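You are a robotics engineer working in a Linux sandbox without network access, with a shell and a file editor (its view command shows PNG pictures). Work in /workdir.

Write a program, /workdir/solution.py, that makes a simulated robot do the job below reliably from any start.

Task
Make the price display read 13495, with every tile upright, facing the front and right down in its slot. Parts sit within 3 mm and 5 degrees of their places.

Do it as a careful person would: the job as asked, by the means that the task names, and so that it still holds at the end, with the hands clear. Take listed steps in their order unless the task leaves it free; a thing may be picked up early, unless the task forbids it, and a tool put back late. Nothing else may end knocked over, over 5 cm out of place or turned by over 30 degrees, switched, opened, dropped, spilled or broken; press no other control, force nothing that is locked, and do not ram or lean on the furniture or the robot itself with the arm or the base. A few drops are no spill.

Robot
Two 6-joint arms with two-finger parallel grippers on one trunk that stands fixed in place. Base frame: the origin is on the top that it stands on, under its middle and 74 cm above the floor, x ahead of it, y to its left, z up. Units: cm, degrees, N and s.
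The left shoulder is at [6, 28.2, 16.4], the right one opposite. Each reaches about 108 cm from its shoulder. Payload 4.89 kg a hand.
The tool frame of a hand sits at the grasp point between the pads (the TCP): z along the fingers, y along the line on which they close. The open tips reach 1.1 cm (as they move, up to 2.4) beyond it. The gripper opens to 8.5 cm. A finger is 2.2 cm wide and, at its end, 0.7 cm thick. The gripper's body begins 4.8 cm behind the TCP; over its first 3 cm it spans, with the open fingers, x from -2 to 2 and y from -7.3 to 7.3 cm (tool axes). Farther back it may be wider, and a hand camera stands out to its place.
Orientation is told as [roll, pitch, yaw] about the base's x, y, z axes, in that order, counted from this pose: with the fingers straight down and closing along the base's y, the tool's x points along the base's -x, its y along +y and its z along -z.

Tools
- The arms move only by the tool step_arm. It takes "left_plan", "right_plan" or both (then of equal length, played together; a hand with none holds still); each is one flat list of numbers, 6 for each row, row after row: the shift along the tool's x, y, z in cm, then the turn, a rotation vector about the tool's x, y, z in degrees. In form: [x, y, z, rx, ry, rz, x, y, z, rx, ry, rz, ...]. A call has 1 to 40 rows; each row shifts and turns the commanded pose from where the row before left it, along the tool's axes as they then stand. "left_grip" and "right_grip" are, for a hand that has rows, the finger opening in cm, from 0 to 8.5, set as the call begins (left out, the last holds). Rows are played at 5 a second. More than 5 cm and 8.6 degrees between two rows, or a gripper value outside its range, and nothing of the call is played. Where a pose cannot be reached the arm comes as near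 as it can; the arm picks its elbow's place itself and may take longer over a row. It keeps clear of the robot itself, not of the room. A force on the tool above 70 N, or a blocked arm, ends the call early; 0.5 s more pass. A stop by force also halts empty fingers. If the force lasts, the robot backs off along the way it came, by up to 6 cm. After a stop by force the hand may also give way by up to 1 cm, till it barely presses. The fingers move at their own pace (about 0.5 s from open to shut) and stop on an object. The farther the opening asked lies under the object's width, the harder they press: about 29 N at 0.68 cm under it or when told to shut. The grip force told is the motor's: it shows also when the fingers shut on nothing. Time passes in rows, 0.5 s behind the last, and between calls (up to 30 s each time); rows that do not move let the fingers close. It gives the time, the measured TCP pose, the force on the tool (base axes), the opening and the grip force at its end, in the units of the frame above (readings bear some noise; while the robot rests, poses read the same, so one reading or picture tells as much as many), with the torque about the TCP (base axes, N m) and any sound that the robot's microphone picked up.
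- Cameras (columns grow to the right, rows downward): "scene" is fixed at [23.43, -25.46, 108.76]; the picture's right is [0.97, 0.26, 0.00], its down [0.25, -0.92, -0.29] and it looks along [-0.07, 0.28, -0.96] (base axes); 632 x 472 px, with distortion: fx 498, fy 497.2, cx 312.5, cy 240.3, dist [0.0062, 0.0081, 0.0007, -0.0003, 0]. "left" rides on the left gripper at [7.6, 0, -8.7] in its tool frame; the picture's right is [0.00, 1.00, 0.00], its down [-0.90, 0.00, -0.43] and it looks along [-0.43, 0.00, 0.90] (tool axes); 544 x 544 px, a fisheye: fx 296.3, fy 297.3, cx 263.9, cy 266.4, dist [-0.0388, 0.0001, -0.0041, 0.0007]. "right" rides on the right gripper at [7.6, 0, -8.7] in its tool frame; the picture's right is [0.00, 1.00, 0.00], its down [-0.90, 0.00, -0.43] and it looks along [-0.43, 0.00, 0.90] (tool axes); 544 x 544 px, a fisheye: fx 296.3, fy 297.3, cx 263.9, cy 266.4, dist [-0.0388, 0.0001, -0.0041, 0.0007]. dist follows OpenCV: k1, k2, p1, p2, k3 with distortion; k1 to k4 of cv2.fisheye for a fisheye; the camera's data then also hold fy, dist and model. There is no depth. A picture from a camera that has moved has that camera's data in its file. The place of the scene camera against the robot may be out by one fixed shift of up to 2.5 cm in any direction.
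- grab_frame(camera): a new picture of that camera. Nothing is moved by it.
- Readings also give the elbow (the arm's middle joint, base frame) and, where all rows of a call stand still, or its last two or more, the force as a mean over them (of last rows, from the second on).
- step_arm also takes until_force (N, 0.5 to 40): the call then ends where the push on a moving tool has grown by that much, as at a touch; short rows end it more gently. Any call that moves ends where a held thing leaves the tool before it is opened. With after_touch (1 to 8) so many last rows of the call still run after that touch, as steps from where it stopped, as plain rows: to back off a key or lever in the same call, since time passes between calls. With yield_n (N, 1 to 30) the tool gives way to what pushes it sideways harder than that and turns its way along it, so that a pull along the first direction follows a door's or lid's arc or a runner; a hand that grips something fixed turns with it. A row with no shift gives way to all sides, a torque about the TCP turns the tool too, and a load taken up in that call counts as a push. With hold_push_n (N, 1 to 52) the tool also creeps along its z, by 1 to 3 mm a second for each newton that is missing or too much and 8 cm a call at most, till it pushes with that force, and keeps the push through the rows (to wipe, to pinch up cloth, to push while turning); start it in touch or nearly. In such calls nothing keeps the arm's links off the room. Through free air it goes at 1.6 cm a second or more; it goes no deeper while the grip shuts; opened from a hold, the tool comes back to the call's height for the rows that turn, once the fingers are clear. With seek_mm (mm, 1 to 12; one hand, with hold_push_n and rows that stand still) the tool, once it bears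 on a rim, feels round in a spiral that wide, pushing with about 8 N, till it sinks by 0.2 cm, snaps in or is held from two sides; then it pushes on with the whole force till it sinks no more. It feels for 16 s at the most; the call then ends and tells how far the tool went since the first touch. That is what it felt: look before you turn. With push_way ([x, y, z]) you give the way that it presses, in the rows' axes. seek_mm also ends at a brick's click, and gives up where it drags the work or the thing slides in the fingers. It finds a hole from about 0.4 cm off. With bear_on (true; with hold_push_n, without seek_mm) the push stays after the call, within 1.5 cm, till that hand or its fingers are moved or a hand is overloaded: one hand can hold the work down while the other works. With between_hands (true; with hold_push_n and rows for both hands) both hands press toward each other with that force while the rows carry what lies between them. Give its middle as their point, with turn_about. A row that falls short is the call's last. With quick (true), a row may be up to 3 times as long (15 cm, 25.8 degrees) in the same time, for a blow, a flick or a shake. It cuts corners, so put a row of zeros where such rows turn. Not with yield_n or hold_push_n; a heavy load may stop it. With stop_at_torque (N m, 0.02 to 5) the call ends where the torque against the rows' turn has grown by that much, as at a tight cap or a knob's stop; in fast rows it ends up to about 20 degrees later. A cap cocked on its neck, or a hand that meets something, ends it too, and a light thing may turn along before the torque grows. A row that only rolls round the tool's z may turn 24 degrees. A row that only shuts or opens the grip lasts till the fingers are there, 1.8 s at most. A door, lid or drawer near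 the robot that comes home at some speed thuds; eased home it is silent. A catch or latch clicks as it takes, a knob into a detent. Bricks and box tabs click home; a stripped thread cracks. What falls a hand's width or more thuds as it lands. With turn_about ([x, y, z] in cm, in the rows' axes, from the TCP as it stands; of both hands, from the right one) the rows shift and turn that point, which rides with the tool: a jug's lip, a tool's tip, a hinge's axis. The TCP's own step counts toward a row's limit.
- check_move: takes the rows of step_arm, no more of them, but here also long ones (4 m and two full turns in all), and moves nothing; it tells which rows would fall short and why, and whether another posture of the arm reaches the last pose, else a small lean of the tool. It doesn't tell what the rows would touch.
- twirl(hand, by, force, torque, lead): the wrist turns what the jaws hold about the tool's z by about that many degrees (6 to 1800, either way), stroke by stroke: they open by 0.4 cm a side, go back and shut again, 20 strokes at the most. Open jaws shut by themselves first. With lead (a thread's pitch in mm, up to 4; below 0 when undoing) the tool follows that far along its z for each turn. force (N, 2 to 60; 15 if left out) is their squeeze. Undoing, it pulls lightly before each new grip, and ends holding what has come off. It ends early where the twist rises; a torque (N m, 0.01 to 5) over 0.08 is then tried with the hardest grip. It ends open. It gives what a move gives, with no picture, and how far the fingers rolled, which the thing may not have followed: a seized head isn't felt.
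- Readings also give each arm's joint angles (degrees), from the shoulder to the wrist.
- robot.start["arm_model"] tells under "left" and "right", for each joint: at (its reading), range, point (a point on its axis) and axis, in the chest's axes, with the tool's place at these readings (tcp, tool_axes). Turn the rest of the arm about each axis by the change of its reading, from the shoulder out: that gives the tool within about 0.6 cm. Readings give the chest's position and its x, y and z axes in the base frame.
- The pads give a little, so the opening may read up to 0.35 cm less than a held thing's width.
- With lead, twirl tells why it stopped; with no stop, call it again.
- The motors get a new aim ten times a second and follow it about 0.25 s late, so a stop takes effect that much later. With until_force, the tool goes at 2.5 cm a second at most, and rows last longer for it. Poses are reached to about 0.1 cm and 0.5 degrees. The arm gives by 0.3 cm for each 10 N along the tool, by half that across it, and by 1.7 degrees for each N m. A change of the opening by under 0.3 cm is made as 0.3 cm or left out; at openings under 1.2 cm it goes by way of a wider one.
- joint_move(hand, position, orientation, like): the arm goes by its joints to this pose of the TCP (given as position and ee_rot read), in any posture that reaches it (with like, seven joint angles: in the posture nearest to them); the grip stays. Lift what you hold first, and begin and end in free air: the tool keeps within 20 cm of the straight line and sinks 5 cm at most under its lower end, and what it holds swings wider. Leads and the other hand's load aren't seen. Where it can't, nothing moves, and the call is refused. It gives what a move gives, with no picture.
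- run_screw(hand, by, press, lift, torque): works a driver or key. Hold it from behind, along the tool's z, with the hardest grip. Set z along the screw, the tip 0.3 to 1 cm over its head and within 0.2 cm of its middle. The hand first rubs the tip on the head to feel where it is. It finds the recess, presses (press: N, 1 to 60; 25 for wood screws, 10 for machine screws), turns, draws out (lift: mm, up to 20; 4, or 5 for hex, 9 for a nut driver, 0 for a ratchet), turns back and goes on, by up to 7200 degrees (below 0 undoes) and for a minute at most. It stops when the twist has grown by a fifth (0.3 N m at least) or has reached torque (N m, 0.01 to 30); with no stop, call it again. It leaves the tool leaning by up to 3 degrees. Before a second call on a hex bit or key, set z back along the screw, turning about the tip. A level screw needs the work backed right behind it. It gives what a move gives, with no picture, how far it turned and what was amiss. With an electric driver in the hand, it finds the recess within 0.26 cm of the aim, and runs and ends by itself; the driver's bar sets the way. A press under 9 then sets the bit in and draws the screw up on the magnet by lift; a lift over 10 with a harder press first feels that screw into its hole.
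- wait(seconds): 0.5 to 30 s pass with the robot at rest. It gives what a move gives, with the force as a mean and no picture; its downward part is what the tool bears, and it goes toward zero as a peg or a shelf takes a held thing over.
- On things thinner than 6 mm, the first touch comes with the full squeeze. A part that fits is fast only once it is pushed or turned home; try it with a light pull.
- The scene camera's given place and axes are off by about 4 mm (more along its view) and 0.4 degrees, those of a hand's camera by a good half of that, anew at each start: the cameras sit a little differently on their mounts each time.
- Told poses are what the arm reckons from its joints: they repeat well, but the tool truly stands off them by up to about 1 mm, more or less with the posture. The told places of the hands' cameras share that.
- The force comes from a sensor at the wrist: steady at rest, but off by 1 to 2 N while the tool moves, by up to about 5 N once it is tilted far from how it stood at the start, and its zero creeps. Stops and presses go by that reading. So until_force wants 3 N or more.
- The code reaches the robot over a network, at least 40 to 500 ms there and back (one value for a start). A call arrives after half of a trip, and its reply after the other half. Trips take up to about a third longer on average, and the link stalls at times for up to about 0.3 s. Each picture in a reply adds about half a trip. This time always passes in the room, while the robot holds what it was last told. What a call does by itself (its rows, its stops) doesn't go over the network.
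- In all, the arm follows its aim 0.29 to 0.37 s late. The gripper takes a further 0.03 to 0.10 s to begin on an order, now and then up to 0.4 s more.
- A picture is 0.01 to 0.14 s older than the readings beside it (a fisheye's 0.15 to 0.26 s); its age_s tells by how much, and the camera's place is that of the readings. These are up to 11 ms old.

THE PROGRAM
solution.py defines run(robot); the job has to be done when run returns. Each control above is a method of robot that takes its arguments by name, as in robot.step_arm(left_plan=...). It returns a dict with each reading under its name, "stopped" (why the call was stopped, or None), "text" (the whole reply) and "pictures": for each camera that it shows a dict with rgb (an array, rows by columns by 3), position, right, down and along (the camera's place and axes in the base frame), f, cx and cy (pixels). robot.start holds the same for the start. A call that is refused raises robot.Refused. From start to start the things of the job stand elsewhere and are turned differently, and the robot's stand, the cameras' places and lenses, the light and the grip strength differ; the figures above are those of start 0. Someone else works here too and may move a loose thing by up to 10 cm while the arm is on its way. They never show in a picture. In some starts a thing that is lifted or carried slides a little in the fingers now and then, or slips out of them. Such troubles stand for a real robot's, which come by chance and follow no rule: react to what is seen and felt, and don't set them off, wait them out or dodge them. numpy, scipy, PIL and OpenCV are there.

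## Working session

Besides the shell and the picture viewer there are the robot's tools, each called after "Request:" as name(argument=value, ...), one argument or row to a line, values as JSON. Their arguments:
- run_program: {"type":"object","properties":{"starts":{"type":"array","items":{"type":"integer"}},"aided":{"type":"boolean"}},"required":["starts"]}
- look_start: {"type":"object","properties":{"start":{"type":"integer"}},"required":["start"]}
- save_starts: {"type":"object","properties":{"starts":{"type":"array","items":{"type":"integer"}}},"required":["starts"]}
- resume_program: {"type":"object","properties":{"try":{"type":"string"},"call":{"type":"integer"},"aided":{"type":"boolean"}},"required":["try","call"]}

Start 0 reads:
clock: 0.0
left_position: [37.98, 28.48, 37.14]
left_ee_rot: [0.0, 0.0, 0.0]
left_force: [0.0, 0.0, 0.0]
left_ft_torque: [0.0, 0.0, 0.0]
left_opening: 8.53
left_grasp_force: 0.1
left_joint angles: [0.2, -23.2, 0.0, 104.6, 81.3, 90.0, 0.1]
left_elbow: [-10.69, 41.31, 55.5]
right_position: [65.36, -28.25, 27.27]
right_ee_rot: [0.1, -0.2, -0.1]
right_force: [0.0, 0.0, 0.0]
right_ft_torque: [0.0, 0.0, 0.0]
right_opening: 8.53
right_grasp_force: 0.1
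right_joint angles: [0.3, 14.5, 0.0, 84.4, 99.1, 89.9, 0.4]
right_elbow: [16.58, -41.22, 57.5]
chest position: [0.01, -0.0, 16.41]
chest axes: [[1.0, 0.0, 0.0], [0.0, 1.0, 0.0], [0.0, 0.0, 1.0]]
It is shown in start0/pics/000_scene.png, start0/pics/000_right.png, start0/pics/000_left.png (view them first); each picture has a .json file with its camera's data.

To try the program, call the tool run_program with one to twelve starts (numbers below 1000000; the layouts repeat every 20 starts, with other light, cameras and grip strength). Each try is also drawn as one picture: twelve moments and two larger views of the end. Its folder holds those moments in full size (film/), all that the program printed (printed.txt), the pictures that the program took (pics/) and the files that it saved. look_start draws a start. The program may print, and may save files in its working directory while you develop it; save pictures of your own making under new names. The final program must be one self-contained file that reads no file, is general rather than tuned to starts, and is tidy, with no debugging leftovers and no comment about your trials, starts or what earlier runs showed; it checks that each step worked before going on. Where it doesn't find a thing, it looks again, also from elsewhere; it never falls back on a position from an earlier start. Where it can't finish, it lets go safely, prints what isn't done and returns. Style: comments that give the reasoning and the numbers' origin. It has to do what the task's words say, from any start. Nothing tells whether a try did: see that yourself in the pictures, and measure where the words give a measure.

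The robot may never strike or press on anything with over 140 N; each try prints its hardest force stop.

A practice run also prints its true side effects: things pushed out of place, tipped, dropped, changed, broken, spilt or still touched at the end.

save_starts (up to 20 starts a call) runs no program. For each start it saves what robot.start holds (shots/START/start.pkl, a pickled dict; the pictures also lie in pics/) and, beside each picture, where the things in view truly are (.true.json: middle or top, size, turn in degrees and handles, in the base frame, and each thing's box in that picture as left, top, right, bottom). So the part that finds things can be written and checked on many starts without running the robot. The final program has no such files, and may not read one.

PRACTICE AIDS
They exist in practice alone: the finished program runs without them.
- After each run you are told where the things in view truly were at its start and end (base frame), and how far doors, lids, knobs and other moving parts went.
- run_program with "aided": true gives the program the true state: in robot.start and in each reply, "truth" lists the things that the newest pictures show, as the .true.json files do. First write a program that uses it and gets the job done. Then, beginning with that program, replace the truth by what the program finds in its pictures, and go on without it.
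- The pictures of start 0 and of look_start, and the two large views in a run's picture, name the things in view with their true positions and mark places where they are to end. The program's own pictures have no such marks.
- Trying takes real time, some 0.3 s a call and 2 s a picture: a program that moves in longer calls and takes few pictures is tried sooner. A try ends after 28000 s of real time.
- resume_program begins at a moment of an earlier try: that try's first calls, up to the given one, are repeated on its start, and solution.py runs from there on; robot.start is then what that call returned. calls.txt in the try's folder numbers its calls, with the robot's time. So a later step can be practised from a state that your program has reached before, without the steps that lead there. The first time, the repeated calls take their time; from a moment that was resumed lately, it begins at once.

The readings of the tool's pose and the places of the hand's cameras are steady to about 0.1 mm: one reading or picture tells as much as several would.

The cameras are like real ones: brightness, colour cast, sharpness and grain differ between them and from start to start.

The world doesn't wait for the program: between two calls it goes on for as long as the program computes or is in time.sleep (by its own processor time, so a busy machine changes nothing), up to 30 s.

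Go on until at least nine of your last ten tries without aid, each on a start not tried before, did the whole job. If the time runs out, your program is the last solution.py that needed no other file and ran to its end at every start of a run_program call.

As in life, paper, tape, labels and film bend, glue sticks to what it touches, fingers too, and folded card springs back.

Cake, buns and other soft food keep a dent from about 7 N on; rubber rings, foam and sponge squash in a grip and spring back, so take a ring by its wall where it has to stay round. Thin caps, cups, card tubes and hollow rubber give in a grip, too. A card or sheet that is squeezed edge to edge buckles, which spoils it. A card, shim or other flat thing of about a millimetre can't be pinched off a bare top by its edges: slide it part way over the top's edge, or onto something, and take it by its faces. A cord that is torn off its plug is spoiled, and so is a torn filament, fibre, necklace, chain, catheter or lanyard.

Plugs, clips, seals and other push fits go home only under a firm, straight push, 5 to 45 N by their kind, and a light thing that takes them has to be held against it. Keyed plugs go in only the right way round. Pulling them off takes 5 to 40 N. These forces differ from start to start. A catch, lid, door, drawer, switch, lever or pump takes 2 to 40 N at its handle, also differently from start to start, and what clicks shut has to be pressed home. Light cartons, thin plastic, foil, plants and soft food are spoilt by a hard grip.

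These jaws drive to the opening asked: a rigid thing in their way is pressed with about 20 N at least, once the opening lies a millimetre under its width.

```bash
cd /workdir; ls -laR . | head -50; cat start0/pics/*.json; nproc; free -g; python3 -c "import cv2, scipy, numpy; print(cv2.__version__, scipy.__version__, numpy.__version__)"; pip list 2>/dev/null
```

```text
.:
total 16
drwxr-xr-x  4 agent agent 4096 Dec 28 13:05 .
drwxr-xr-x 22 root  root  4096 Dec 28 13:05 ..
drwxr-xr-x  2 agent agent 4096 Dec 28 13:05 pics
drwxr-xr-x  3 agent agent 4096 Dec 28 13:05 start0

./pics:
total 8
drwxr-xr-x 2 agent agent 4096 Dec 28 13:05 .
drwxr-xr-x 4 agent agent 4096 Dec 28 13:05 ..

./start0:
total 12
drwxr-xr-x 3 agent agent 4096 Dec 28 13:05 .
drwxr-xr-x 4 agent agent 4096 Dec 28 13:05 ..
drwxr-xr-x 2 agent agent 4096 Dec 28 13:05 pics

./start0/pics:
total 1224
drwxr-xr-x 2 agent agent   4096 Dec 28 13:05 .
drwxr-xr-x 3 agent agent   4096 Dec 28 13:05 ..
-rw-r--r-- 1 agent agent    269 Jan  1  1970 000_left.json
-rw-r--r-- 1 agent agent 392509 Jan  1  1970 000_left.png
-rw-r--r-- 1 agent agent    269 Jan  1  1970 000_right.json
-rw-r--r-- 1 agent agent 428436 Jan  1  1970 000_right.png
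-rw-r--r-- 1 agent agent    272 Jan  1  1970 000_scene.json
-rw-r--r-- 1 agent agent 406803 Jan  1  1970 000_scene.png
{"position": [30.28, 28.55, 45.87], "right": [-0.0005, 1.0, 0.0006], "down": [0.9031, 0.0002, 0.4294], "along": [0.4294, 0.0008, -0.9031], "f": 296.3, "cx": 263.9, "cy": 266.4, "fy": 297.3, "dist": [-0.0388, 0.0001, -0.0041, 0.0007], "model": "fisheye", "age_s": 0.233}{"position": [57.76, -28.27, 36.03], "right": [0.0004, 1.0, 0.0019], "down": [0.9018, -0.0011, 0.4322], "along": [0.4322, 0.0015, -0.9018], "f": 296.3, "cx": 263.9, "cy": 266.4, "fy": 297.3, "dist": [-0.0388, 0.0001, -0.0041, 0.0007], "model": "fisheye", "age_s": 0.25}{"position": [23.43, -25.46, 108.76], "right": [0.9653, 0.261, 0.0], "down": [0.2501, -0.9248, -0.2868], "along": [-0.0749, 0.2769, -0.958], "f": 498.0, "cx": 312.5, "cy": 240.3, "fy": 497.2, "dist": [0.0062, 0.0081, 0.0007, -0.0003, 0], "model": "radial", "age_s": 0.116}2
               total        used        free      shared  buff/cache   available
Mem:               3           0           3           0           0           3
Swap:              0           0           0
4.12.0 1.16.1 2.3.5
```

View /workdir/start0/pics/000_scene.png

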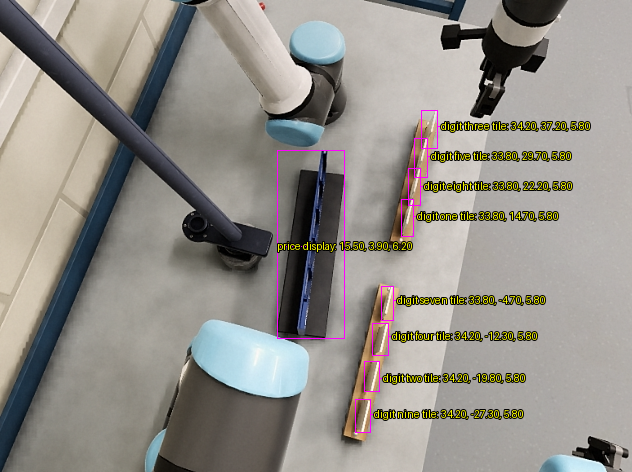

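View /workdir/start0/pics/000_right.png

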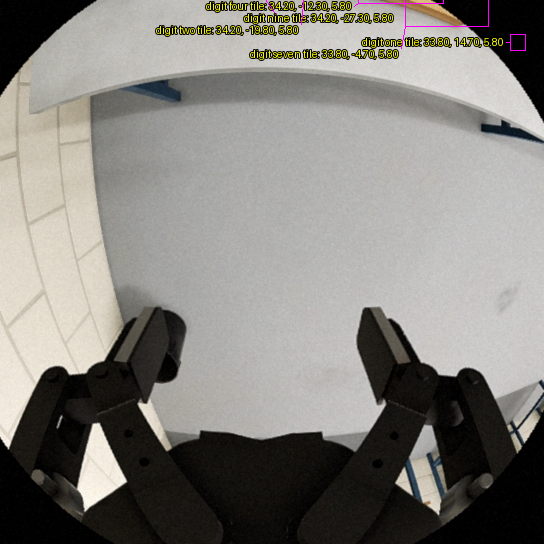

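View /workdir/start0/pics/000_left.png

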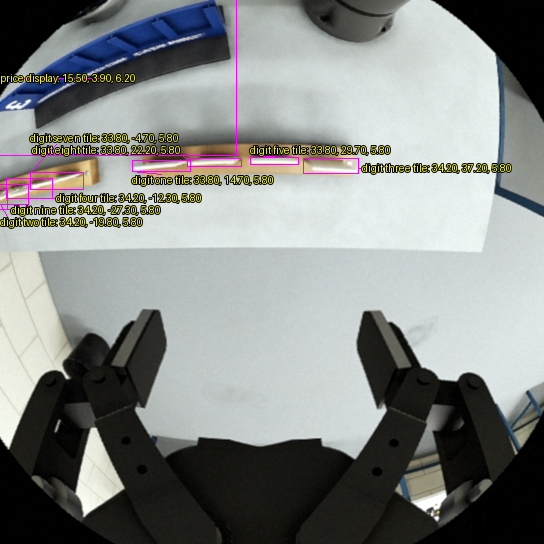

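Request:
save_starts(
  starts=[0,1,2,3,4,5,6,7,8,9,10,11,12,13,14,15,16,17,18,19],
)

```text
shots/0: start.pkl, pics/000_scene.true.json, pics/000_right.true.json, pics/000_left.true.json
shots/1: start.pkl, pics/000_scene.true.json, pics/000_right.true.json, pics/000_left.true.json
shots/2: start.pkl, pics/000_scene.true.json, pics/000_right.true.json, pics/000_left.true.json
shots/3: start.pkl, pics/000_scene.true.json, pics/000_right.true.json, pics/000_left.true.json
shots/4: start.pkl, pics/000_scene.true.json, pics/000_right.true.json, pics/000_left.true.json
shots/5: start.pkl, pics/000_scene.true.json, pics/000_right.true.json, pics/000_left.true.json
shots/6: start.pkl, pics/000_scene.true.json, pics/000_right.true.json, pics/000_left.true.json
shots/7: start.pkl, pics/000_scene.true.json, pics/000_right.true.json, pics/000_left.true.json
shots/8: start.pkl, pics/000_scene.true.json, pics/000_right.true.json, pics/000_left.true.json
shots/9: start.pkl, pics/000_scene.true.json, pics/000_right.true.json, pics/000_left.true.json
shots/10: start.pkl, pics/000_scene.true.json, pics/000_right.true.json, pics/000_left.true.json
shots/11: start.pkl, pics/000_scene.true.json, pics/000_right.true.json, pics/000_left.true.json
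shots/12: start.pkl, pics/000_scene.true.json, pics/000_right.true.json, pics/000_left.true.json
shots/13: start.pkl, pics/000_scene.true.json, pics/000_right.true.json, pics/000_left.true.json
shots/14: start.pkl, pics/000_scene.true.json, pics/000_right.true.json, pics/000_left.true.json
shots/15: start.pkl, pics/000_scene.true.json, pics/000_right.true.json, pics/000_left.true.json
shots/16: start.pkl, pics/000_scene.true.json, pics/000_right.true.json, pics/000_left.true.json
shots/17: start.pkl, pics/000_scene.true.json, pics/000_right.true.json, pics/000_left.true.json
shots/18: start.pkl, pics/000_scene.true.json, pics/000_right.true.json, pics/000_left.true.json
shots/19: start.pkl, pics/000_scene.true.json, pics/000_right.true.json, pics/000_left.true.json
```

Request:
look_start(
  start=1,
)

```text
clock: 0.0
left_position: [62.11, 42.17, 33.86]
left_ee_rot: [0.0, 0.0, 0.0]
left_force: [0.0, 0.0, 0.0]
left_ft_torque: [0.0, 0.0, 0.0]
left_opening: 8.52
left_grasp_force: 0.1
left_joint angles: [-14.0, 7.1, 0.0, 83.6, 90.8, 90.0, -14.0]
left_elbow: [11.3, 42.58, 58.61]
right_position: [55.31, -9.38, 28.28]
right_ee_rot: [0.0, 0.0, 0.0]
right_force: [0.0, 0.0, 0.0]
right_ft_torque: [0.0, 0.0, 0.0]
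right_opening: 8.52
right_grasp_force: 0.0
right_joint angles: [20.4, 11.9, 0.0, 86.2, 98.1, 90.0, 20.4]
right_elbow: [13.98, -38.3, 58.0]
chest position: [-0.02, -0.01, 16.39]
chest axes: [[1.0, 0.0, 0.0], [0.0, 1.0, 0.0], [0.0, 0.0, 1.0]]
pictures: runs/002_start1/pics/000_scene.png, runs/002_start1/pics/000_right.png, runs/002_start1/pics/000_left.png
```

```bash
cd /workdir; ls shots/0 shots/0/pics; cat shots/0/pics/000_scene.true.json; echo; python3 -c "
import pickle
d=pickle.load(open('shots/0/start.pkl','rb'))
for k,v in d.items():
    if k=='pictures':
        for c,p in v.items(): print(c,{a:(b if a!='rgb' else b.shape) for a,b in p.items()})
    else: print(k,':',v)
"
```

```text
shots/0:
pics
start.pkl

shots/0/pics:
000_left.json
000_left.png
000_left.true.json
000_right.json
000_right.png
000_right.true.json
000_scene.json
000_scene.png
000_scene.true.json
{"time_s": 0.0, "things": [{"name": "price display", "centre": [15.5, 3.9, 6.2], "size": [38.4, 10.5, 12.4], "yaw": 98.0, "tilt": 0, "foot_top_z": [0.0, 12.4], "box": [277, 150, 344, 338]}, {"name": "digit one tile", "centre": [33.8, 14.7, 5.8], "size": [5.7, 0.4, 10.0], "yaw": 90.0, "tilt": 2, "foot_top_z": [0.8, 10.8], "box": [401, 199, 413, 236]}, {"name": "digit three tile", "centre": [34.2, 37.2, 5.8], "size": [5.7, 0.4, 10.0], "yaw": 90.0, "tilt": 2, "foot_top_z": [0.8, 10.8], "box": [421, 110, 437, 148]}, {"name": "digit four tile", "centre": [34.2, -12.3, 5.8], "size": [5.7, 0.4, 10.0], "yaw": 90.0, "tilt": 2, "foot_top_z": [0.8, 10.8], "box": [372, 323, 388, 355]}, {"name": "digit nine tile", "centre": [34.2, -27.3, 5.8], "size": [5.7, 0.4, 10.0], "yaw": 90.0, "tilt": 2, "foot_top_z": [0.8, 10.8], "box": [355, 399, 370, 432]}, {"name": "digit five tile", "centre": [33.8, 29.7, 5.8], "size": [5.7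, 0.4, 10.0], "yaw": 90.0, "tilt": 2, "foot_top_z": [0.8, 10.8], "box": [414, 138, 427, 177]}, {"name": "digit eight tile", "centre": [33.8, 22.2, 5.8], "size": [5.7, 0.4, 10.0], "yaw": 90.0, "tilt": 2, "foot_top_z": [0.8, 10.8], "box": [408, 168, 420, 205]}, {"name": "digit two tile", "centre": [34.2, -19.8, 5.8], "size": [5.7, 0.4, 10.0], "yaw": 90.0, "tilt": 2, "foot_top_z": [0.8, 10.8], "box": [364, 361, 379, 391]}, {"name": "digit seven tile", "centre": [33.8, -4.7, 5.8], "size": [5.7, 0.4, 10.0], "yaw": 90.0, "tilt": 2, "foot_top_z": [0.8, 10.8], "box": [381, 286, 393, 320]}]}
stopped : None
text : clock: 0.0
left_position: [37.98, 28.48, 37.14]
left_ee_rot: [0.0, 0.0, 0.0]
left_force: [0.0, 0.0, 0.0]
left_ft_torque: [0.0, 0.0, 0.0]
left_opening: 8.53
left_grasp_force: 0.1
left_joint angles: [0.2, -23.2, 0.0, 104.6, 81.3, 90.0, 0.1]
left_elbow: [-10.69, 41.31, 55.5]
right_position: [65.36, -28.25, 27.27]
right_ee_rot: [0.1, -0.2, -0.1]
right_force: [0.0, 0.0, 0.0]
right_ft_torque: [0.0, 0.0, 0.0]
right_opening: 8.53
right_grasp_force: 0.1
right_joint angles: [0.3, 14.5, 0.0, 84.4, 99.1, 89.9, 0.4]
right_elbow: [16.58, -41.22, 57.5]
chest position: [0.01, -0.0, 16.41]
chest axes: [[1.0, 0.0, 0.0], [0.0, 1.0, 0.0], [0.0, 0.0, 1.0]]
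clock : 0.0
left_position : [37.98, 28.48, 37.14]
left_ee_rot : [0.0, 0.0, 0.0]
left_force : [0.0, 0.0, 0.0]
left_ft_torque : [0.0, 0.0, 0.0]
left_opening : 8.53
left_grasp_force : 0.1
left_joint angles : [0.2, -23.2, 0.0, 104.6, 81.3, 90.0, 0.1]
left_elbow : [-10.69, 41.31, 55.5]
right_position : [65.36, -28.25, 27.27]
right_ee_rot : [0.1, -0.2, -0.1]
right_force : [0.0, 0.0, 0.0]
right_ft_torque : [0.0, 0.0, 0.0]
right_opening : 8.53
right_grasp_force : 0.1
right_joint angles : [0.3, 14.5, 0.0, 84.4, 99.1, 89.9, 0.4]
right_elbow : [16.58, -41.22, 57.5]
chest position : [0.01, -0.0, 16.41]
chest axes : [[1.0, 0.0, 0.0], [0.0, 1.0, 0.0], [0.0, 0.0, 1.0]]
scene {'position': array([ 23.43, -25.46, 108.76]), 'right': array([0.9653, 0.261 , 0.    ]), 'down': array([ 0.2501, -0.9248, -0.2868]), 'along': array([-0.0749,  0.2769, -0.958 ]), 'f': 498.0, 'cx': 312.5, 'cy': 240.3, 'fy': 497.2, 'dist': array([ 0.0062,  0.0081,  0.0007, -0.0003,  0.    ]), 'model': 'radial', 'age_s': 0.116, 'rgb': (472, 632, 3)}
right {'position': array([ 57.76, -28.27,  36.03]), 'right': array([4.0e-04, 1.0e+00, 1.9e-03]), 'down': array([ 0.9018, -0.0011,  0.4322]), 'along': array([ 0.4322,  0.0015, -0.9018]), 'f': 296.3, 'cx': 263.9, 'cy': 266.4, 'fy': 297.3, 'dist': array([-0.0388,  0.0001, -0.0041,  0.0007]), 'model': 'fisheye', 'age_s': 0.25, 'rgb': (544, 544, 3)}
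left {'position': array([30.28, 28.55, 45.87]), 'right': array([-5.e-04,  1.e+00,  6.e-04]), 'down': array([9.031e-01, 2.000e-04, 4.294e-01]), 'along': array([ 4.294e-01,  8.000e-04, -9.031e-01]), 'f': 296.3, 'cx': 263.9, 'cy': 266.4, 'fy': 297.3, 'dist': array([-0.0388,  0.0001, -0.0041,  0.0007]), 'model': 'fisheye', 'age_s': 0.233, 'rgb': (544, 544, 3)}
arm_model : {'left': {'at': [0.16, -23.2, 0.0, 104.56, 81.34, 89.99, 0.15], 'range': [[-170.0, 170.0], [-95.0, 112.0], [0.0, 0.0], [2.0, 164.0], [-66.0, 273.0], [-170.0, 170.0], [-175.0, 175.0]], 'point': [[6.0, 42.0, 0.0], [5.96, 28.2, 0.0], [5.96, 28.2, 0.0], [-10.74, 41.35, 39.07], [28.01, 41.24, 44.95], [27.98, 28.54, 44.95], [37.97, 28.51, 34.95]], 'axis': [[0.0, 0.0, -1.0], [0.0027, 1.0, 0.0], [0.0, 0.0, 0.0], [0.0027, 1.0, 0.0], [-0.0027, -1.0, 0.0], [1.0, -0.0027, -0.0006], [0.0006, 0.0002, 1.0]], 'slides': [False, False, False, False, False, False, False], 'tcp': [37.97, 28.51, 20.74], 'tool_axes': [[-1.0, 0.0001, 0.0006], [0.0001, 1.0, -0.0002], [-0.0006, -0.0002, -1.0]]}, 'right': {'at': [0.31, 14.5, 0.0, 84.44, 99.11, 89.94, 0.36], 'range': [[-170.0, 170.0], [-95.0, 112.0], [0.0, 0.0], [2.0, 164.0], [-66.0, 273.0], [-170.0, 170.0], [-175.0, 175.0]], 'point': [[6.0, -42.0, 0.0], [5.93, -28.2, 0.0], [5.93, -28.2, 0.0], [16.64, -41.24, 41.15], [55.36, -41.03, 35.06], [55.29, -28.33, 35.06], [65.32, -28.27, 25.09]], 'axis': [[0.0, 0.0, 1.0], [-0.0054, 1.0, 0.0], [0.0, 0.0, 0.0], [-0.0054, 1.0, 0.0], [0.0054, -1.0, 0.0], [-1.0, -0.0054, -0.003], [0.003, 0.001, -1.0]], 'slides': [False, False, False, False, False, False, False], 'tcp': [65.37, -28.26, 10.88], 'tool_axes': [[-1.0, 0.0009, -0.003], [0.0009, 1.0, 0.001], [0.003, 0.001, -1.0]]}}
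```

View /workdir/runs/002_start1/pics/000_scene.png

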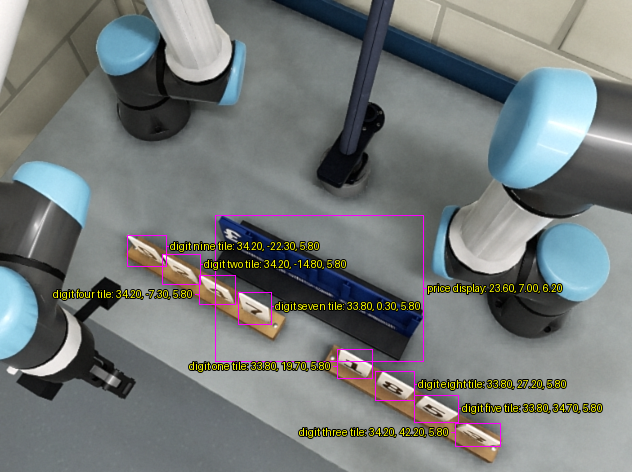

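```bash
cd /workdir; cat > tools_show.py <<'E'
import json,pickle,numpy as np,cv2
for s in range(20):
    t={}
    for c in ['scene','left','right']:
        for th in json.load(open(f'shots/{s}/pics/000_{c}.true.json'))['things']: t[th['name']]=th
    d=pickle.load(open(f'shots/{s}/start.pkl','rb'))
    print('---',s,'L',d['left_position'],d['left_ee_rot'],'R',d['right_position'],d['right_ee_rot'],'cam',d['pictures']['scene']['position'],d['pictures']['scene']['f'],d['pictures']['scene']['rgb'].shape,d['pictures']['left']['f'],d['pictures']['left']['rgb'].shape,d['pictures']['left']['model'], d['chest position'])
    for n,th in sorted(t.items(),key=lambda kv:(kv[0]!='price display',kv[1]['centre'][1])):
        print('   ',n,th['centre'],th['size'],th['yaw'],th['tilt'],th['foot_top_z'],{k:v for k,v in th.items() if k not in('name','centre','size','yaw','tilt','foot_top_z','box')})
E
python3 tools_show.py
python3 - <<'E'
import cv2,numpy as np
for k in range(0,20,6):
    ims=[cv2.resize(cv2.imread(f'/workdir/shots/{s}/pics/000_scene.png'),(632,472)) for s in range(k,min(k+6,20))]
    while len(ims)<6: ims.append(ims[0]*0)
    cv2.imwrite(f'/workdir/pics/m{k}.png',np.vstack([np.hstack(ims[:3]),np.hstack(ims[3:])]))
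E
```

```text
--- 0 L [37.98, 28.48, 37.14] [0.0, 0.0, 0.0] R [65.36, -28.25, 27.27] [0.1, -0.2, -0.1] cam [ 23.43 -25.46 108.76] 498.0 (472, 632, 3) 296.3 (544, 544, 3) fisheye [0.01, -0.0, 16.41]
    price display [15.5, 3.9, 6.2] [38.4, 10.5, 12.4] 98.0 0 [0.0, 12.4] {}
    digit nine tile [34.2, -27.3, 5.8] [5.7, 0.4, 10.0] 90.0 2 [0.8, 10.8] {}
    digit two tile [34.2, -19.8, 5.8] [5.7, 0.4, 10.0] 90.0 2 [0.8, 10.8] {}
    digit four tile [34.2, -12.3, 5.8] [5.7, 0.4, 10.0] 90.0 2 [0.8, 10.8] {}
    digit seven tile [33.8, -4.7, 5.8] [5.7, 0.4, 10.0] 90.0 2 [0.8, 10.8] {}
    digit one tile [33.8, 14.7, 5.8] [5.7, 0.4, 10.0] 90.0 2 [0.8, 10.8] {}
    digit eight tile [33.8, 22.2, 5.8] [5.7, 0.4, 10.0] 90.0 2 [0.8, 10.8] {}
    digit five tile [33.8, 29.7, 5.8] [5.7, 0.4, 10.0] 90.0 2 [0.8, 10.8] {}
    digit three tile [34.2, 37.2, 5.8] [5.7, 0.4, 10.0] 90.0 2 [0.8, 10.8] {}
--- 1 L [62.11, 42.17, 33.86] [0.0, 0.0, 0.0] R [55.31, -9.38, 28.28] [0.0, 0.0, 0.0] cam [ 54.12  23.6  108.01] 605.7 (472, 632, 3) 296.3 (544, 544, 3) fisheye [-0.02, -0.01, 16.39]
    price display [23.6, 7.0, 6.2] [38.4, 10.5, 12.4] 91.0 0 [0.0, 12.4] {}
    digit nine tile [34.2, -22.3, 5.8] [5.7, 0.4, 10.0] 90.0 2 [0.8, 10.8] {}
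    digit two tile [34.2, -14.8, 5.8] [5.7, 0.4, 10.0] 90.0 2 [0.8, 10.8] {}
    digit four tile [34.2, -7.3, 5.8] [5.7, 0.4, 10.0] 90.0 2 [0.8, 10.8] {}
    digit seven tile [33.8, 0.3, 5.8] [5.7, 0.4, 10.0] 90.0 2 [0.8, 10.8] {}
    digit one tile [33.8, 19.7, 5.8] [5.7, 0.4, 10.0] 90.0 2 [0.8, 10.8] {}
    digit eight tile [33.8, 27.2, 5.8] [5.7, 0.4, 10.0] 90.0 2 [0.8, 10.8] {}
    digit five tile [33.8, 34.7, 5.8] [5.7, 0.4, 10.0] 90.0 2 [0.8, 10.8] {}
    digit three tile [34.2, 42.2, 5.8] [5.7, 0.4, 10.0] 90.0 2 [0.8, 10.8] {}
--- 2 L [52.38, 45.94, 32.13] [0.0, 0.1, 0.1] R [55.96, -4.25, 28.15] [0.0, -0.1, 0.0] cam [ 25.67  38.42 142.89] 594.7 (472, 632, 3) 296.3 (544, 544, 3) fisheye [0.0, 0.0, 16.39]
    price display [20.3, 4.8, 6.2] [38.4, 10.5, 12.4] 94.0 0 [0.0, 12.4] {}
    digit nine tile [34.2, -22.3, 5.8] [5.7, 0.4, 10.0] 90.0 2 [0.8, 10.8] {}
    digit two tile [34.2, -14.8, 5.8] [5.7, 0.4, 10.0] 90.0 2 [0.8, 10.8] {}
    digit four tile [34.2, -7.3, 5.8] [5.7, 0.4, 10.0] 90.0 2 [0.8, 10.8] {}
    digit seven tile [33.8, 0.3, 5.8] [5.7, 0.4, 10.0] 90.0 2 [0.8, 10.8] {}
    digit one tile [33.8, 19.7, 5.8] [5.7, 0.4, 10.0] 90.0 2 [0.8, 10.8] {}
    digit eight tile [33.8, 27.2, 5.8] [5.7, 0.4, 10.0] 90.0 2 [0.8, 10.8] {}
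    digit five tile [33.8, 34.7, 5.8] [5.7, 0.4, 10.0] 90.0 2 [0.8, 10.8] {}
    digit three tile [34.2, 42.2, 5.8] [5.7, 0.4, 10.0] 90.0 2 [0.8, 10.8] {}
--- 3 L [59.64, 34.55, 29.84] [0.0, -0.1, -0.3] R [55.14, -10.36, 31.72] [0.0, 0.0, 0.0] cam [ 27.04  -6.09 109.5 ] 436.7 (472, 632, 3) 296.3 (544, 544, 3) fisheye [0.01, -0.02, 16.42]
    price display [18.3, 3.1, 6.2] [38.4, 10.5, 12.4] 103.0 0 [0.0, 12.4] {}
    digit nine tile [34.2, -27.3, 5.8] [5.7, 0.4, 10.0] 90.0 2 [0.8, 10.8] {}
    digit two tile [34.2, -19.8, 5.8] [5.7, 0.4, 10.0] 90.0 2 [0.8, 10.8] {}
    digit four tile [34.2, -12.3, 5.8] [5.7, 0.4, 10.0] 90.0 2 [0.8, 10.8] {}
    digit seven tile [33.8, -4.7, 5.8] [5.7, 0.4, 10.0] 90.0 2 [0.8, 10.8] {}
    digit one tile [33.8, 14.7, 5.8] [5.7, 0.4, 10.0] 90.0 2 [0.8, 10.8] {}
    digit eight tile [33.8, 22.2, 5.8] [5.7, 0.4, 10.0] 90.0 2 [0.8, 10.8] {}
    digit five tile [33.8, 29.7, 5.8] [5.7, 0.4, 10.0] 90.0 2 [0.8, 10.8] {}
    digit three tile [34.2, 37.2, 5.8] [5.7, 0.4, 10.0] 90.0 2 [0.8, 10.8] {}
--- 4 L [65.32, 28.16, 29.2] [0.0, 0.0, 0.0] R [47.06, 5.96, 29.16] [0.0, 0.0, 0.1] cam [ 27.2  -10.95 105.81] 382.8 (472, 632, 3) 296.3 (544, 544, 3) fisheye [-0.01, 0.03, 16.42]
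    price display [16.9, 13.1, 6.2] [38.4, 10.5, 12.4] 95.0 0 [0.0, 12.4] {}
    digit nine tile [34.2, -17.3, 5.8] [5.7, 0.4, 10.0] 90.0 2 [0.8, 10.8] {}
    digit two tile [34.2, -9.8, 5.8] [5.7, 0.4, 10.0] 90.0 2 [0.8, 10.8] {}
    digit four tile [34.2, -2.3, 5.8] [5.7, 0.4, 10.0] 90.0 2 [0.8, 10.8] {}
    digit seven tile [33.8, 5.3, 5.8] [5.7, 0.4, 10.0] 90.0 2 [0.8, 10.8] {}
    digit one tile [33.8, 24.7, 5.8] [5.7, 0.4, 10.0] 90.0 2 [0.8, 10.8] {}
    digit eight tile [33.8, 32.2, 5.8] [5.7, 0.4, 10.0] 90.0 2 [0.8, 10.8] {}
    digit five tile [33.8, 39.7, 5.8] [5.7, 0.4, 10.0] 90.0 2 [0.8, 10.8] {}
    digit three tile [34.2, 47.2, 5.8] [5.7, 0.4, 10.0] 90.0 2 [0.8, 10.8] {}
--- 5 L [52.69, 19.34, 26.34] [0.0, 0.0, 0.0] R [51.78, -21.66, 34.33] [0.0, 0.0, 0.0] cam [ 24.56 -29.62  98.11] 427.9 (472, 632, 3) 296.3 (544, 544, 3) fisheye [0.02, -0.01, 16.41]
    price display [24.4, -1.2, 6.2] [38.4, 10.5, 12.4] 77.0 0 [0.0, 12.4] {}
    digit nine tile [39.2, -32.3, 5.8] [5.7, 0.4, 10.0] 90.0 2 [0.8, 10.8] {}
    digit two tile [39.2, -24.8, 5.8] [5.7, 0.4, 10.0] 90.0 2 [0.8, 10.8] {}
    digit four tile [39.2, -17.3, 5.8] [5.7, 0.4, 10.0] 90.0 2 [0.8, 10.8] {}
    digit seven tile [38.8, -9.7, 5.8] [5.7, 0.4, 10.0] 90.0 2 [0.8, 10.8] {}
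    digit one tile [38.8, 9.7, 5.8] [5.7, 0.4, 10.0] 90.0 2 [0.8, 10.8] {}
    digit eight tile [38.8, 17.2, 5.8] [5.7, 0.4, 10.0] 90.0 2 [0.8, 10.8] {}
    digit five tile [38.8, 24.7, 5.8] [5.7, 0.4, 10.0] 90.0 2 [0.8, 10.8] {}
    digit three tile [39.2, 32.2, 5.8] [5.7, 0.4, 10.0] 90.0 2 [0.8, 10.8] {}
--- 6 L [47.92, 29.07, 35.87] [-0.1, -0.1, 0.0] R [54.77, -12.26, 30.31] [0.1, -0.1, 0.1] cam [-0.72 -9.54 97.2 ] 551.1 (472, 632, 3) 296.3 (544, 544, 3) fisheye [0.01, -0.01, 16.4]
    price display [28.9, 1.5, 6.2] [38.4, 10.5, 12.4] 81.0 0 [0.0, 12.4] {}
    digit nine tile [44.2, -27.2, 5.8] [5.7, 0.4, 10.0] 90.0 2 [0.8, 10.8] {}
    digit two tile [44.2, -19.7, 5.8] [5.7, 0.4, 10.0] 90.0 2 [0.8, 10.8] {}
    digit four tile [44.2, -12.2, 5.8] [5.7, 0.4, 10.0] 90.0 2 [0.8, 10.8] {}
    digit seven tile [43.8, -4.7, 5.8] [5.7, 0.4, 10.0] 90.0 2 [0.8, 10.8] {}
    digit one tile [43.8, 14.8, 5.8] [5.7, 0.4, 10.0] 90.0 2 [0.8, 10.8] {}
    digit eight tile [43.8, 22.3, 5.8] [5.7, 0.4, 10.0] 90.0 2 [0.8, 10.8] {}
    digit five tile [43.8, 29.8, 5.8] [5.7, 0.4, 10.0] 90.0 2 [0.8, 10.8] {}
    digit three tile [44.2, 37.3, 5.8] [5.7, 0.4, 10.0] 90.0 2 [0.8, 10.8] {}
--- 7 L [50.69, 24.05, 32.34] [0.0, 0.0, 0.0] R [53.51, -16.86, 28.75] [0.0, 0.0, 0.0] cam [ -0.9   37.32 129.17] 637.5 (472, 632, 3) 296.3 (544, 544, 3) fisheye [0.01, -0.01, 16.41]
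    price display [23.8, 1.9, 6.2] [38.4, 10.5, 12.4] 76.0 0 [0.0, 12.4] {}
    digit nine tile [39.2, -32.3, 5.8] [5.7, 0.4, 10.0] 90.0 2 [0.8, 10.8] {}
    digit two tile [39.2, -24.8, 5.8] [5.7, 0.4, 10.0] 90.0 2 [0.8, 10.8] {}
    digit four tile [39.2, -17.3, 5.8] [5.7, 0.4, 10.0] 90.0 2 [0.8, 10.8] {}
    digit seven tile [38.8, -9.7, 5.8] [5.7, 0.4, 10.0] 90.0 2 [0.8, 10.8] {}
    digit one tile [38.8, 9.7, 5.8] [5.7, 0.4, 10.0] 90.0 2 [0.8, 10.8] {}
    digit eight tile [38.8, 17.2, 5.8] [5.7, 0.4, 10.0] 90.0 2 [0.8, 10.8] {}
    digit five tile [38.8, 24.7, 5.8] [5.7, 0.4, 10.0] 90.0 2 [0.8, 10.8] {}
    digit three tile [39.2, 32.2, 5.8] [5.7, 0.4, 10.0] 90.0 2 [0.8, 10.8] {}
--- 8 L [52.81, 43.13, 28.12] [0.0, 0.0, 0.0] R [55.99, -4.3, 28.86] [0.0, -0.1, 0.0] cam [ 32.74  26.48 108.26] 445.1 (472, 632, 3) 296.3 (544, 544, 3) fisheye [0.01, 0.01, 16.42]
    price display [21.7, 9.0, 6.2] [38.4, 10.5, 12.4] 90.0 0 [0.0, 12.4] {}
    digit nine tile [34.2, -27.3, 5.8] [5.7, 0.4, 10.0] 90.0 2 [0.8, 10.8] {}
    digit two tile [34.2, -19.8, 5.8] [5.7, 0.4, 10.0] 90.0 2 [0.8, 10.8] {}
    digit four tile [34.2, -12.3, 5.8] [5.7, 0.4, 10.0] 90.0 2 [0.8, 10.8] {}
    digit seven tile [33.8, -4.7, 5.8] [5.7, 0.4, 10.0] 90.0 2 [0.8, 10.8] {}
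    digit one tile [33.8, 14.7, 5.8] [5.7, 0.4, 10.0] 90.0 2 [0.8, 10.8] {}
    digit eight tile [33.8, 22.2, 5.8] [5.7, 0.4, 10.0] 90.0 2 [0.8, 10.8] {}
    digit five tile [33.8, 29.7, 5.8] [5.7, 0.4, 10.0] 90.0 2 [0.8, 10.8] {}
    digit three tile [34.2, 37.2, 5.8] [5.7, 0.4, 10.0] 90.0 2 [0.8, 10.8] {}
--- 9 L [37.35, 20.2, 27.21] [0.0, 0.0, 0.0] R [65.34, -28.25, 27.2] [0.0, 0.0, 0.0] cam [ -3.24  -6.75 145.32] 637.5 (472, 632, 3) 296.3 (544, 544, 3) fisheye [-0.0, 0.02, 16.4]
    price display [15.3, 7.1, 6.2] [38.4, 10.5, 12.4] 94.0 0 [0.0, 12.4] {}
    digit nine tile [29.2, -22.2, 5.8] [5.7, 0.4, 10.0] 90.0 2 [0.8, 10.8] {}
    digit two tile [29.2, -14.7, 5.8] [5.7, 0.4, 10.0] 90.0 2 [0.8, 10.8] {}
    digit four tile [29.2, -7.2, 5.8] [5.7, 0.4, 10.0] 90.0 2 [0.8, 10.8] {}
    digit seven tile [28.8, 0.3, 5.8] [5.7, 0.4, 10.0] 90.0 2 [0.8, 10.8] {}
    digit one tile [28.8, 19.8, 5.8] [5.7, 0.4, 10.0] 90.0 2 [0.8, 10.8] {}
    digit eight tile [28.8, 27.3, 5.8] [5.7, 0.4, 10.0] 90.0 2 [0.8, 10.8] {}
    digit five tile [28.8, 34.8, 5.8] [5.7, 0.4, 10.0] 90.0 2 [0.8, 10.8] {}
    digit three tile [29.2, 42.3, 5.8] [5.7, 0.4, 10.0] 90.0 2 [0.8, 10.8] {}
--- 10 L [26.03, 28.79, 28.88] [0.0, 0.0, 0.1] R [55.52, -7.57, 29.58] [0.1, 0.1, 0.1] cam [ 52.39  -9.78 101.74] 524.1 (472, 632, 3) 296.3 (544, 544, 3) fisheye [0.0, 0.02, 16.39]
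    price display [17.2, 8.1, 6.2] [38.4, 10.5, 12.4] 96.0 0 [0.0, 12.4] {}
    digit nine tile [29.2, -22.2, 5.8] [5.7, 0.4, 10.0] 90.0 2 [0.8, 10.8] {}
    digit two tile [29.2, -14.7, 5.8] [5.7, 0.4, 10.0] 90.0 2 [0.8, 10.8] {}
    digit four tile [29.2, -7.2, 5.8] [5.7, 0.4, 10.0] 90.0 2 [0.8, 10.8] {}
    digit seven tile [28.8, 0.3, 5.8] [5.7, 0.4, 10.0] 90.0 2 [0.8, 10.8] {}
    digit one tile [28.8, 19.8, 5.8] [5.7, 0.4, 10.0] 90.0 2 [0.8, 10.8] {}
    digit eight tile [28.8, 27.3, 5.8] [5.7, 0.4, 10.0] 90.0 2 [0.8, 10.8] {}
    digit five tile [28.8, 34.8, 5.8] [5.7, 0.4, 10.0] 90.0 2 [0.8, 10.8] {}
    digit three tile [29.2, 42.3, 5.8] [5.7, 0.4, 10.0] 90.0 2 [0.8, 10.8] {}
--- 11 L [28.28, 38.09, 32.31] [0.0, 0.0, -0.1] R [47.4, 2.38, 26.4] [0.0, 0.0, 0.0] cam [ 25.22  40.66 102.66] 403.1 (472, 632, 3) 296.3 (544, 544, 3) fisheye [-0.01, 0.0, 16.38]
    price display [22.1, 16.6, 6.2] [38.4, 10.5, 12.4] 93.0 0 [0.0, 12.4] {}
    digit nine tile [39.2, -17.3, 5.8] [5.7, 0.4, 10.0] 90.0 2 [0.8, 10.8] {}
    digit two tile [39.2, -9.8, 5.8] [5.7, 0.4, 10.0] 90.0 2 [0.8, 10.8] {}
    digit four tile [39.2, -2.3, 5.8] [5.7, 0.4, 10.0] 90.0 2 [0.8, 10.8] {}
    digit seven tile [38.8, 5.3, 5.8] [5.7, 0.4, 10.0] 90.0 2 [0.8, 10.8] {}
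    digit one tile [38.8, 24.7, 5.8] [5.7, 0.4, 10.0] 90.0 2 [0.8, 10.8] {}
    digit eight tile [38.8, 32.2, 5.8] [5.7, 0.4, 10.0] 90.0 2 [0.8, 10.8] {}
    digit five tile [38.8, 39.7, 5.8] [5.7, 0.4, 10.0] 90.0 2 [0.8, 10.8] {}
    digit three tile [39.2, 47.2, 5.8] [5.7, 0.4, 10.0] 90.0 2 [0.8, 10.8] {}
--- 12 L [52.95, 27.89, 31.42] [0.0, 0.0, 0.0] R [53.89, -15.69, 31.74] [0.0, 0.0, 0.0] cam [  6.36  24.57 100.01] 555.7 (472, 632, 3) 296.3 (544, 544, 3) fisheye [-0.01, -0.01, 16.4]
    price display [26.2, 7.1, 6.2] [38.4, 10.5, 12.4] 75.0 0 [0.0, 12.4] {}
    digit nine tile [44.2, -27.3, 5.8] [5.7, 0.4, 10.0] 90.0 2 [0.8, 10.8] {}
    digit two tile [44.2, -19.8, 5.8] [5.7, 0.4, 10.0] 90.0 2 [0.8, 10.8] {}
    digit four tile [44.2, -12.3, 5.8] [5.7, 0.4, 10.0] 90.0 2 [0.8, 10.8] {}
    digit seven tile [43.8, -4.7, 5.8] [5.7, 0.4, 10.0] 90.0 2 [0.8, 10.8] {}
    digit one tile [43.8, 14.7, 5.8] [5.7, 0.4, 10.0] 90.0 2 [0.8, 10.8] {}
    digit eight tile [43.8, 22.2, 5.8] [5.7, 0.4, 10.0] 90.0 2 [0.8, 10.8] {}
    digit five tile [43.8, 29.7, 5.8] [5.7, 0.4, 10.0] 90.0 2 [0.8, 10.8] {}
    digit three tile [44.2, 37.2, 5.8] [5.7, 0.4, 10.0] 90.0 2 [0.8, 10.8] {}
--- 13 L [65.51, 22.56, 28.75] [0.0, 0.0, 0.0] R [49.34, -26.61, 33.57] [0.0, 0.1, 0.0] cam [ 21.2  -26.6  105.33] 464.0 (472, 632, 3) 296.3 (544, 544, 3) fisheye [0.01, -0.0, 16.41]
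    price display [13.2, -3.4, 6.2] [38.4, 10.5, 12.4] 88.0 0 [0.0, 12.4] {}
    digit nine tile [24.2, -32.3, 5.8] [5.7, 0.4, 10.0] 90.0 2 [0.8, 10.8] {}
    digit two tile [24.2, -24.8, 5.8] [5.7, 0.4, 10.0] 90.0 2 [0.8, 10.8] {}
    digit four tile [24.2, -17.3, 5.8] [5.7, 0.4, 10.0] 90.0 2 [0.8, 10.8] {}
    digit seven tile [23.8, -9.7, 5.8] [5.7, 0.4, 10.0] 90.0 2 [0.8, 10.8] {}
    digit one tile [23.8, 9.7, 5.8] [5.7, 0.4, 10.0] 90.0 2 [0.8, 10.8] {}
    digit five tile [23.8, 24.7, 5.8] [5.7, 0.4, 10.0] 90.0 2 [0.8, 10.8] {}
    digit three tile [24.2, 32.2, 5.8] [5.7, 0.4, 10.0] 90.0 2 [0.8, 10.8] {}
--- 14 L [60.05, 48.61, 26.89] [0.0, 0.0, 0.0] R [54.95, -11.24, 27.61] [-0.1, -0.2, 0.2] cam [ 30.59  24.39 114.24] 437.7 (472, 632, 3) 296.3 (544, 544, 3) fisheye [0.01, 0.01, 16.39]
    price display [19.7, 5.7, 6.2] [38.4, 10.5, 12.4] 88.0 0 [0.0, 12.4] {}
    digit nine tile [34.2, -22.3, 5.8] [5.7, 0.4, 10.0] 90.0 2 [0.8, 10.8] {}
    digit two tile [34.2, -14.8, 5.8] [5.7, 0.4, 10.0] 90.0 2 [0.8, 10.8] {}
    digit four tile [34.2, -7.3, 5.8] [5.7, 0.4, 10.0] 90.0 2 [0.8, 10.8] {}
    digit seven tile [33.8, 0.3, 5.8] [5.7, 0.4, 10.0] 90.0 2 [0.8, 10.8] {}
    digit one tile [33.8, 19.7, 5.8] [5.7, 0.4, 10.0] 90.0 2 [0.8, 10.8] {}
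    digit eight tile [33.8, 27.2, 5.8] [5.7, 0.4, 10.0] 90.0 2 [0.8, 10.8] {}
    digit five tile [33.8, 34.7, 5.8] [5.7, 0.4, 10.0] 90.0 2 [0.8, 10.8] {}
    digit three tile [34.2, 42.2, 5.8] [5.7, 0.4, 10.0] 90.0 2 [0.8, 10.8] {}
--- 15 L [50.52, 34.38, 32.59] [0.0, 0.0, 0.0] R [53.5, -16.92, 31.43] [0.0, 0.0, 0.0] cam [ 27.45 -23.7  100.63] 438.5 (472, 632, 3) 296.3 (544, 544, 3) fisheye [0.02, 0.01, 16.41]
    price display [22.5, 6.3, 6.2] [38.4, 10.5, 12.4] 83.0 0 [0.0, 12.4] {}
    digit nine tile [34.2, -27.3, 5.8] [5.7, 0.4, 10.0] 90.0 2 [0.8, 10.8] {}
    digit two tile [34.2, -19.8, 5.8] [5.7, 0.4, 10.0] 90.0 2 [0.8, 10.8] {}
    digit four tile [34.2, -12.3, 5.8] [5.7, 0.4, 10.0] 90.0 2 [0.8, 10.8] {}
    digit seven tile [33.8, -4.7, 5.8] [5.7, 0.4, 10.0] 90.0 2 [0.8, 10.8] {}
    digit one tile [33.8, 14.7, 5.8] [5.7, 0.4, 10.0] 90.0 2 [0.8, 10.8] {}
    digit eight tile [33.8, 22.2, 5.8] [5.7, 0.4, 10.0] 90.0 2 [0.8, 10.8] {}
    digit five tile [33.8, 29.7, 5.8] [5.7, 0.4, 10.0] 90.0 2 [0.8, 10.8] {}
    digit three tile [34.2, 37.2, 5.8] [5.7, 0.4, 10.0] 90.0 2 [0.8, 10.8] {}
--- 16 L [63.23, 40.68, 33.5] [0.0, 0.0, 0.0] R [60.68, -22.44, 27.36] [0.0, 0.0, 0.0] cam [ 11.53  -5.5  108.08] 483.6 (472, 632, 3) 296.3 (544, 544, 3) fisheye [-0.02, 0.02, 16.42]
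    price display [30.9, 4.4, 6.2] [38.4, 10.5, 12.4] 83.0 0 [0.0, 12.4] {}
    digit nine tile [44.2, -27.3, 5.8] [5.7, 0.4, 10.0] 90.0 2 [0.8, 10.8] {}
    digit two tile [44.2, -19.8, 5.8] [5.7, 0.4, 10.0] 90.0 2 [0.8, 10.8] {}
    digit four tile [44.2, -12.3, 5.8] [5.7, 0.4, 10.0] 90.0 2 [0.8, 10.8] {}
    digit seven tile [43.8, -4.7, 5.8] [5.7, 0.4, 10.0] 90.0 2 [0.8, 10.8] {}
    digit one tile [43.8, 14.7, 5.8] [5.7, 0.4, 10.0] 90.0 2 [0.8, 10.8] {}
    digit eight tile [43.8, 22.2, 5.8] [5.7, 0.4, 10.0] 90.0 2 [0.8, 10.8] {}
    digit five tile [43.8, 29.7, 5.8] [5.7, 0.4, 10.0] 90.0 2 [0.8, 10.8] {}
    digit three tile [44.2, 37.2, 5.8] [5.7, 0.4, 10.0] 90.0 2 [0.8, 10.8] {}
--- 17 L [53.24, 29.62, 36.85] [0.1, 0.0, 0.0] R [53.12, -17.98, 33.33] [0.0, 0.0, 0.0] cam [ 7.73 27.79 99.01] 527.8 (472, 632, 3) 296.3 (544, 544, 3) fisheye [-0.0, 0.03, 16.4]
    price display [27.6, 4.0, 6.2] [38.4, 10.5, 12.4] 81.0 0 [0.0, 12.4] {}
    digit nine tile [44.2, -27.3, 5.8] [5.7, 0.4, 10.0] 90.0 2 [0.8, 10.8] {}
    digit two tile [44.2, -19.8, 5.8] [5.7, 0.4, 10.0] 90.0 2 [0.8, 10.8] {}
    digit four tile [44.2, -12.3, 5.8] [5.7, 0.4, 10.0] 90.0 2 [0.8, 10.8] {}
    digit seven tile [43.8, -4.7, 5.8] [5.7, 0.4, 10.0] 90.0 2 [0.8, 10.8] {}
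    digit one tile [43.8, 14.7, 5.8] [5.7, 0.4, 10.0] 90.0 2 [0.8, 10.8] {}
    digit eight tile [43.8, 22.2, 5.8] [5.7, 0.4, 10.0] 90.0 2 [0.8, 10.8] {}
    digit five tile [43.8, 29.7, 5.8] [5.7, 0.4, 10.0] 90.0 2 [0.8, 10.8] {}
    digit three tile [44.2, 37.2, 5.8] [5.7, 0.4, 10.0] 90.0 2 [0.8, 10.8] {}
--- 18 L [48.81, 27.65, 35.51] [0.0, 0.0, 0.0] R [60.59, -22.33, 34.34] [0.1, 0.1, 0.0] cam [ 25.68 -13.93 103.2 ] 490.8 (472, 632, 3) 296.3 (544, 544, 3) fisheye [0.01, -0.01, 16.4]
    price display [28.0, 5.6, 6.2] [38.4, 10.5, 12.4] 80.0 0 [0.0, 12.4] {}
    digit nine tile [44.2, -27.3, 5.8] [5.7, 0.4, 10.0] 90.0 2 [0.8, 10.8] {}
    digit two tile [44.2, -19.8, 5.8] [5.7, 0.4, 10.0] 90.0 2 [0.8, 10.8] {}
    digit four tile [44.2, -12.3, 5.8] [5.7, 0.4, 10.0] 90.0 2 [0.8, 10.8] {}
    digit seven tile [43.8, -4.7, 5.8] [5.7, 0.4, 10.0] 90.0 2 [0.8, 10.8] {}
    digit one tile [43.8, 14.7, 5.8] [5.7, 0.4, 10.0] 90.0 2 [0.8, 10.8] {}
    digit eight tile [43.8, 22.2, 5.8] [5.7, 0.4, 10.0] 90.0 2 [0.8, 10.8] {}
    digit five tile [43.8, 29.7, 5.8] [5.7, 0.4, 10.0] 90.0 2 [0.8, 10.8] {}
    digit three tile [44.2, 37.2, 5.8] [5.7, 0.4, 10.0] 90.0 2 [0.8, 10.8] {}
--- 19 L [50.67, 24.08, 33.06] [0.0, 0.0, 0.0] R [53.98, -15.3, 26.29] [0.0, 0.0, 0.0] cam [  0.94   7.48 137.28] 637.5 (472, 632, 3) 296.3 (544, 544, 3) fisheye [-0.0, 0.01, 16.38]
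    price display [25.7, 5.7, 6.2] [38.4, 10.5, 12.4] 86.0 0 [0.0, 12.4] {}
    digit nine tile [44.2, -27.3, 5.8] [5.7, 0.4, 10.0] 90.0 2 [0.8, 10.8] {}
    digit two tile [44.2, -19.8, 5.8] [5.7, 0.4, 10.0] 90.0 2 [0.8, 10.8] {}
    digit four tile [44.2, -12.3, 5.8] [5.7, 0.4, 10.0] 90.0 2 [0.8, 10.8] {}
    digit seven tile [43.8, -4.7, 5.8] [5.7, 0.4, 10.0] 90.0 2 [0.8, 10.8] {}
    digit one tile [43.8, 14.7, 5.8] [5.7, 0.4, 10.0] 90.0 2 [0.8, 10.8] {}
    digit eight tile [43.8, 22.2, 5.8] [5.7, 0.4, 10.0] 90.0 2 [0.8, 10.8] {}
    digit five tile [43.8, 29.7, 5.8] [5.7, 0.4, 10.0] 90.0 2 [0.8, 10.8] {}
    digit three tile [44.2, 37.2, 5.8] [5.7, 0.4, 10.0] 90.0 2 [0.8, 10.8] {}
```

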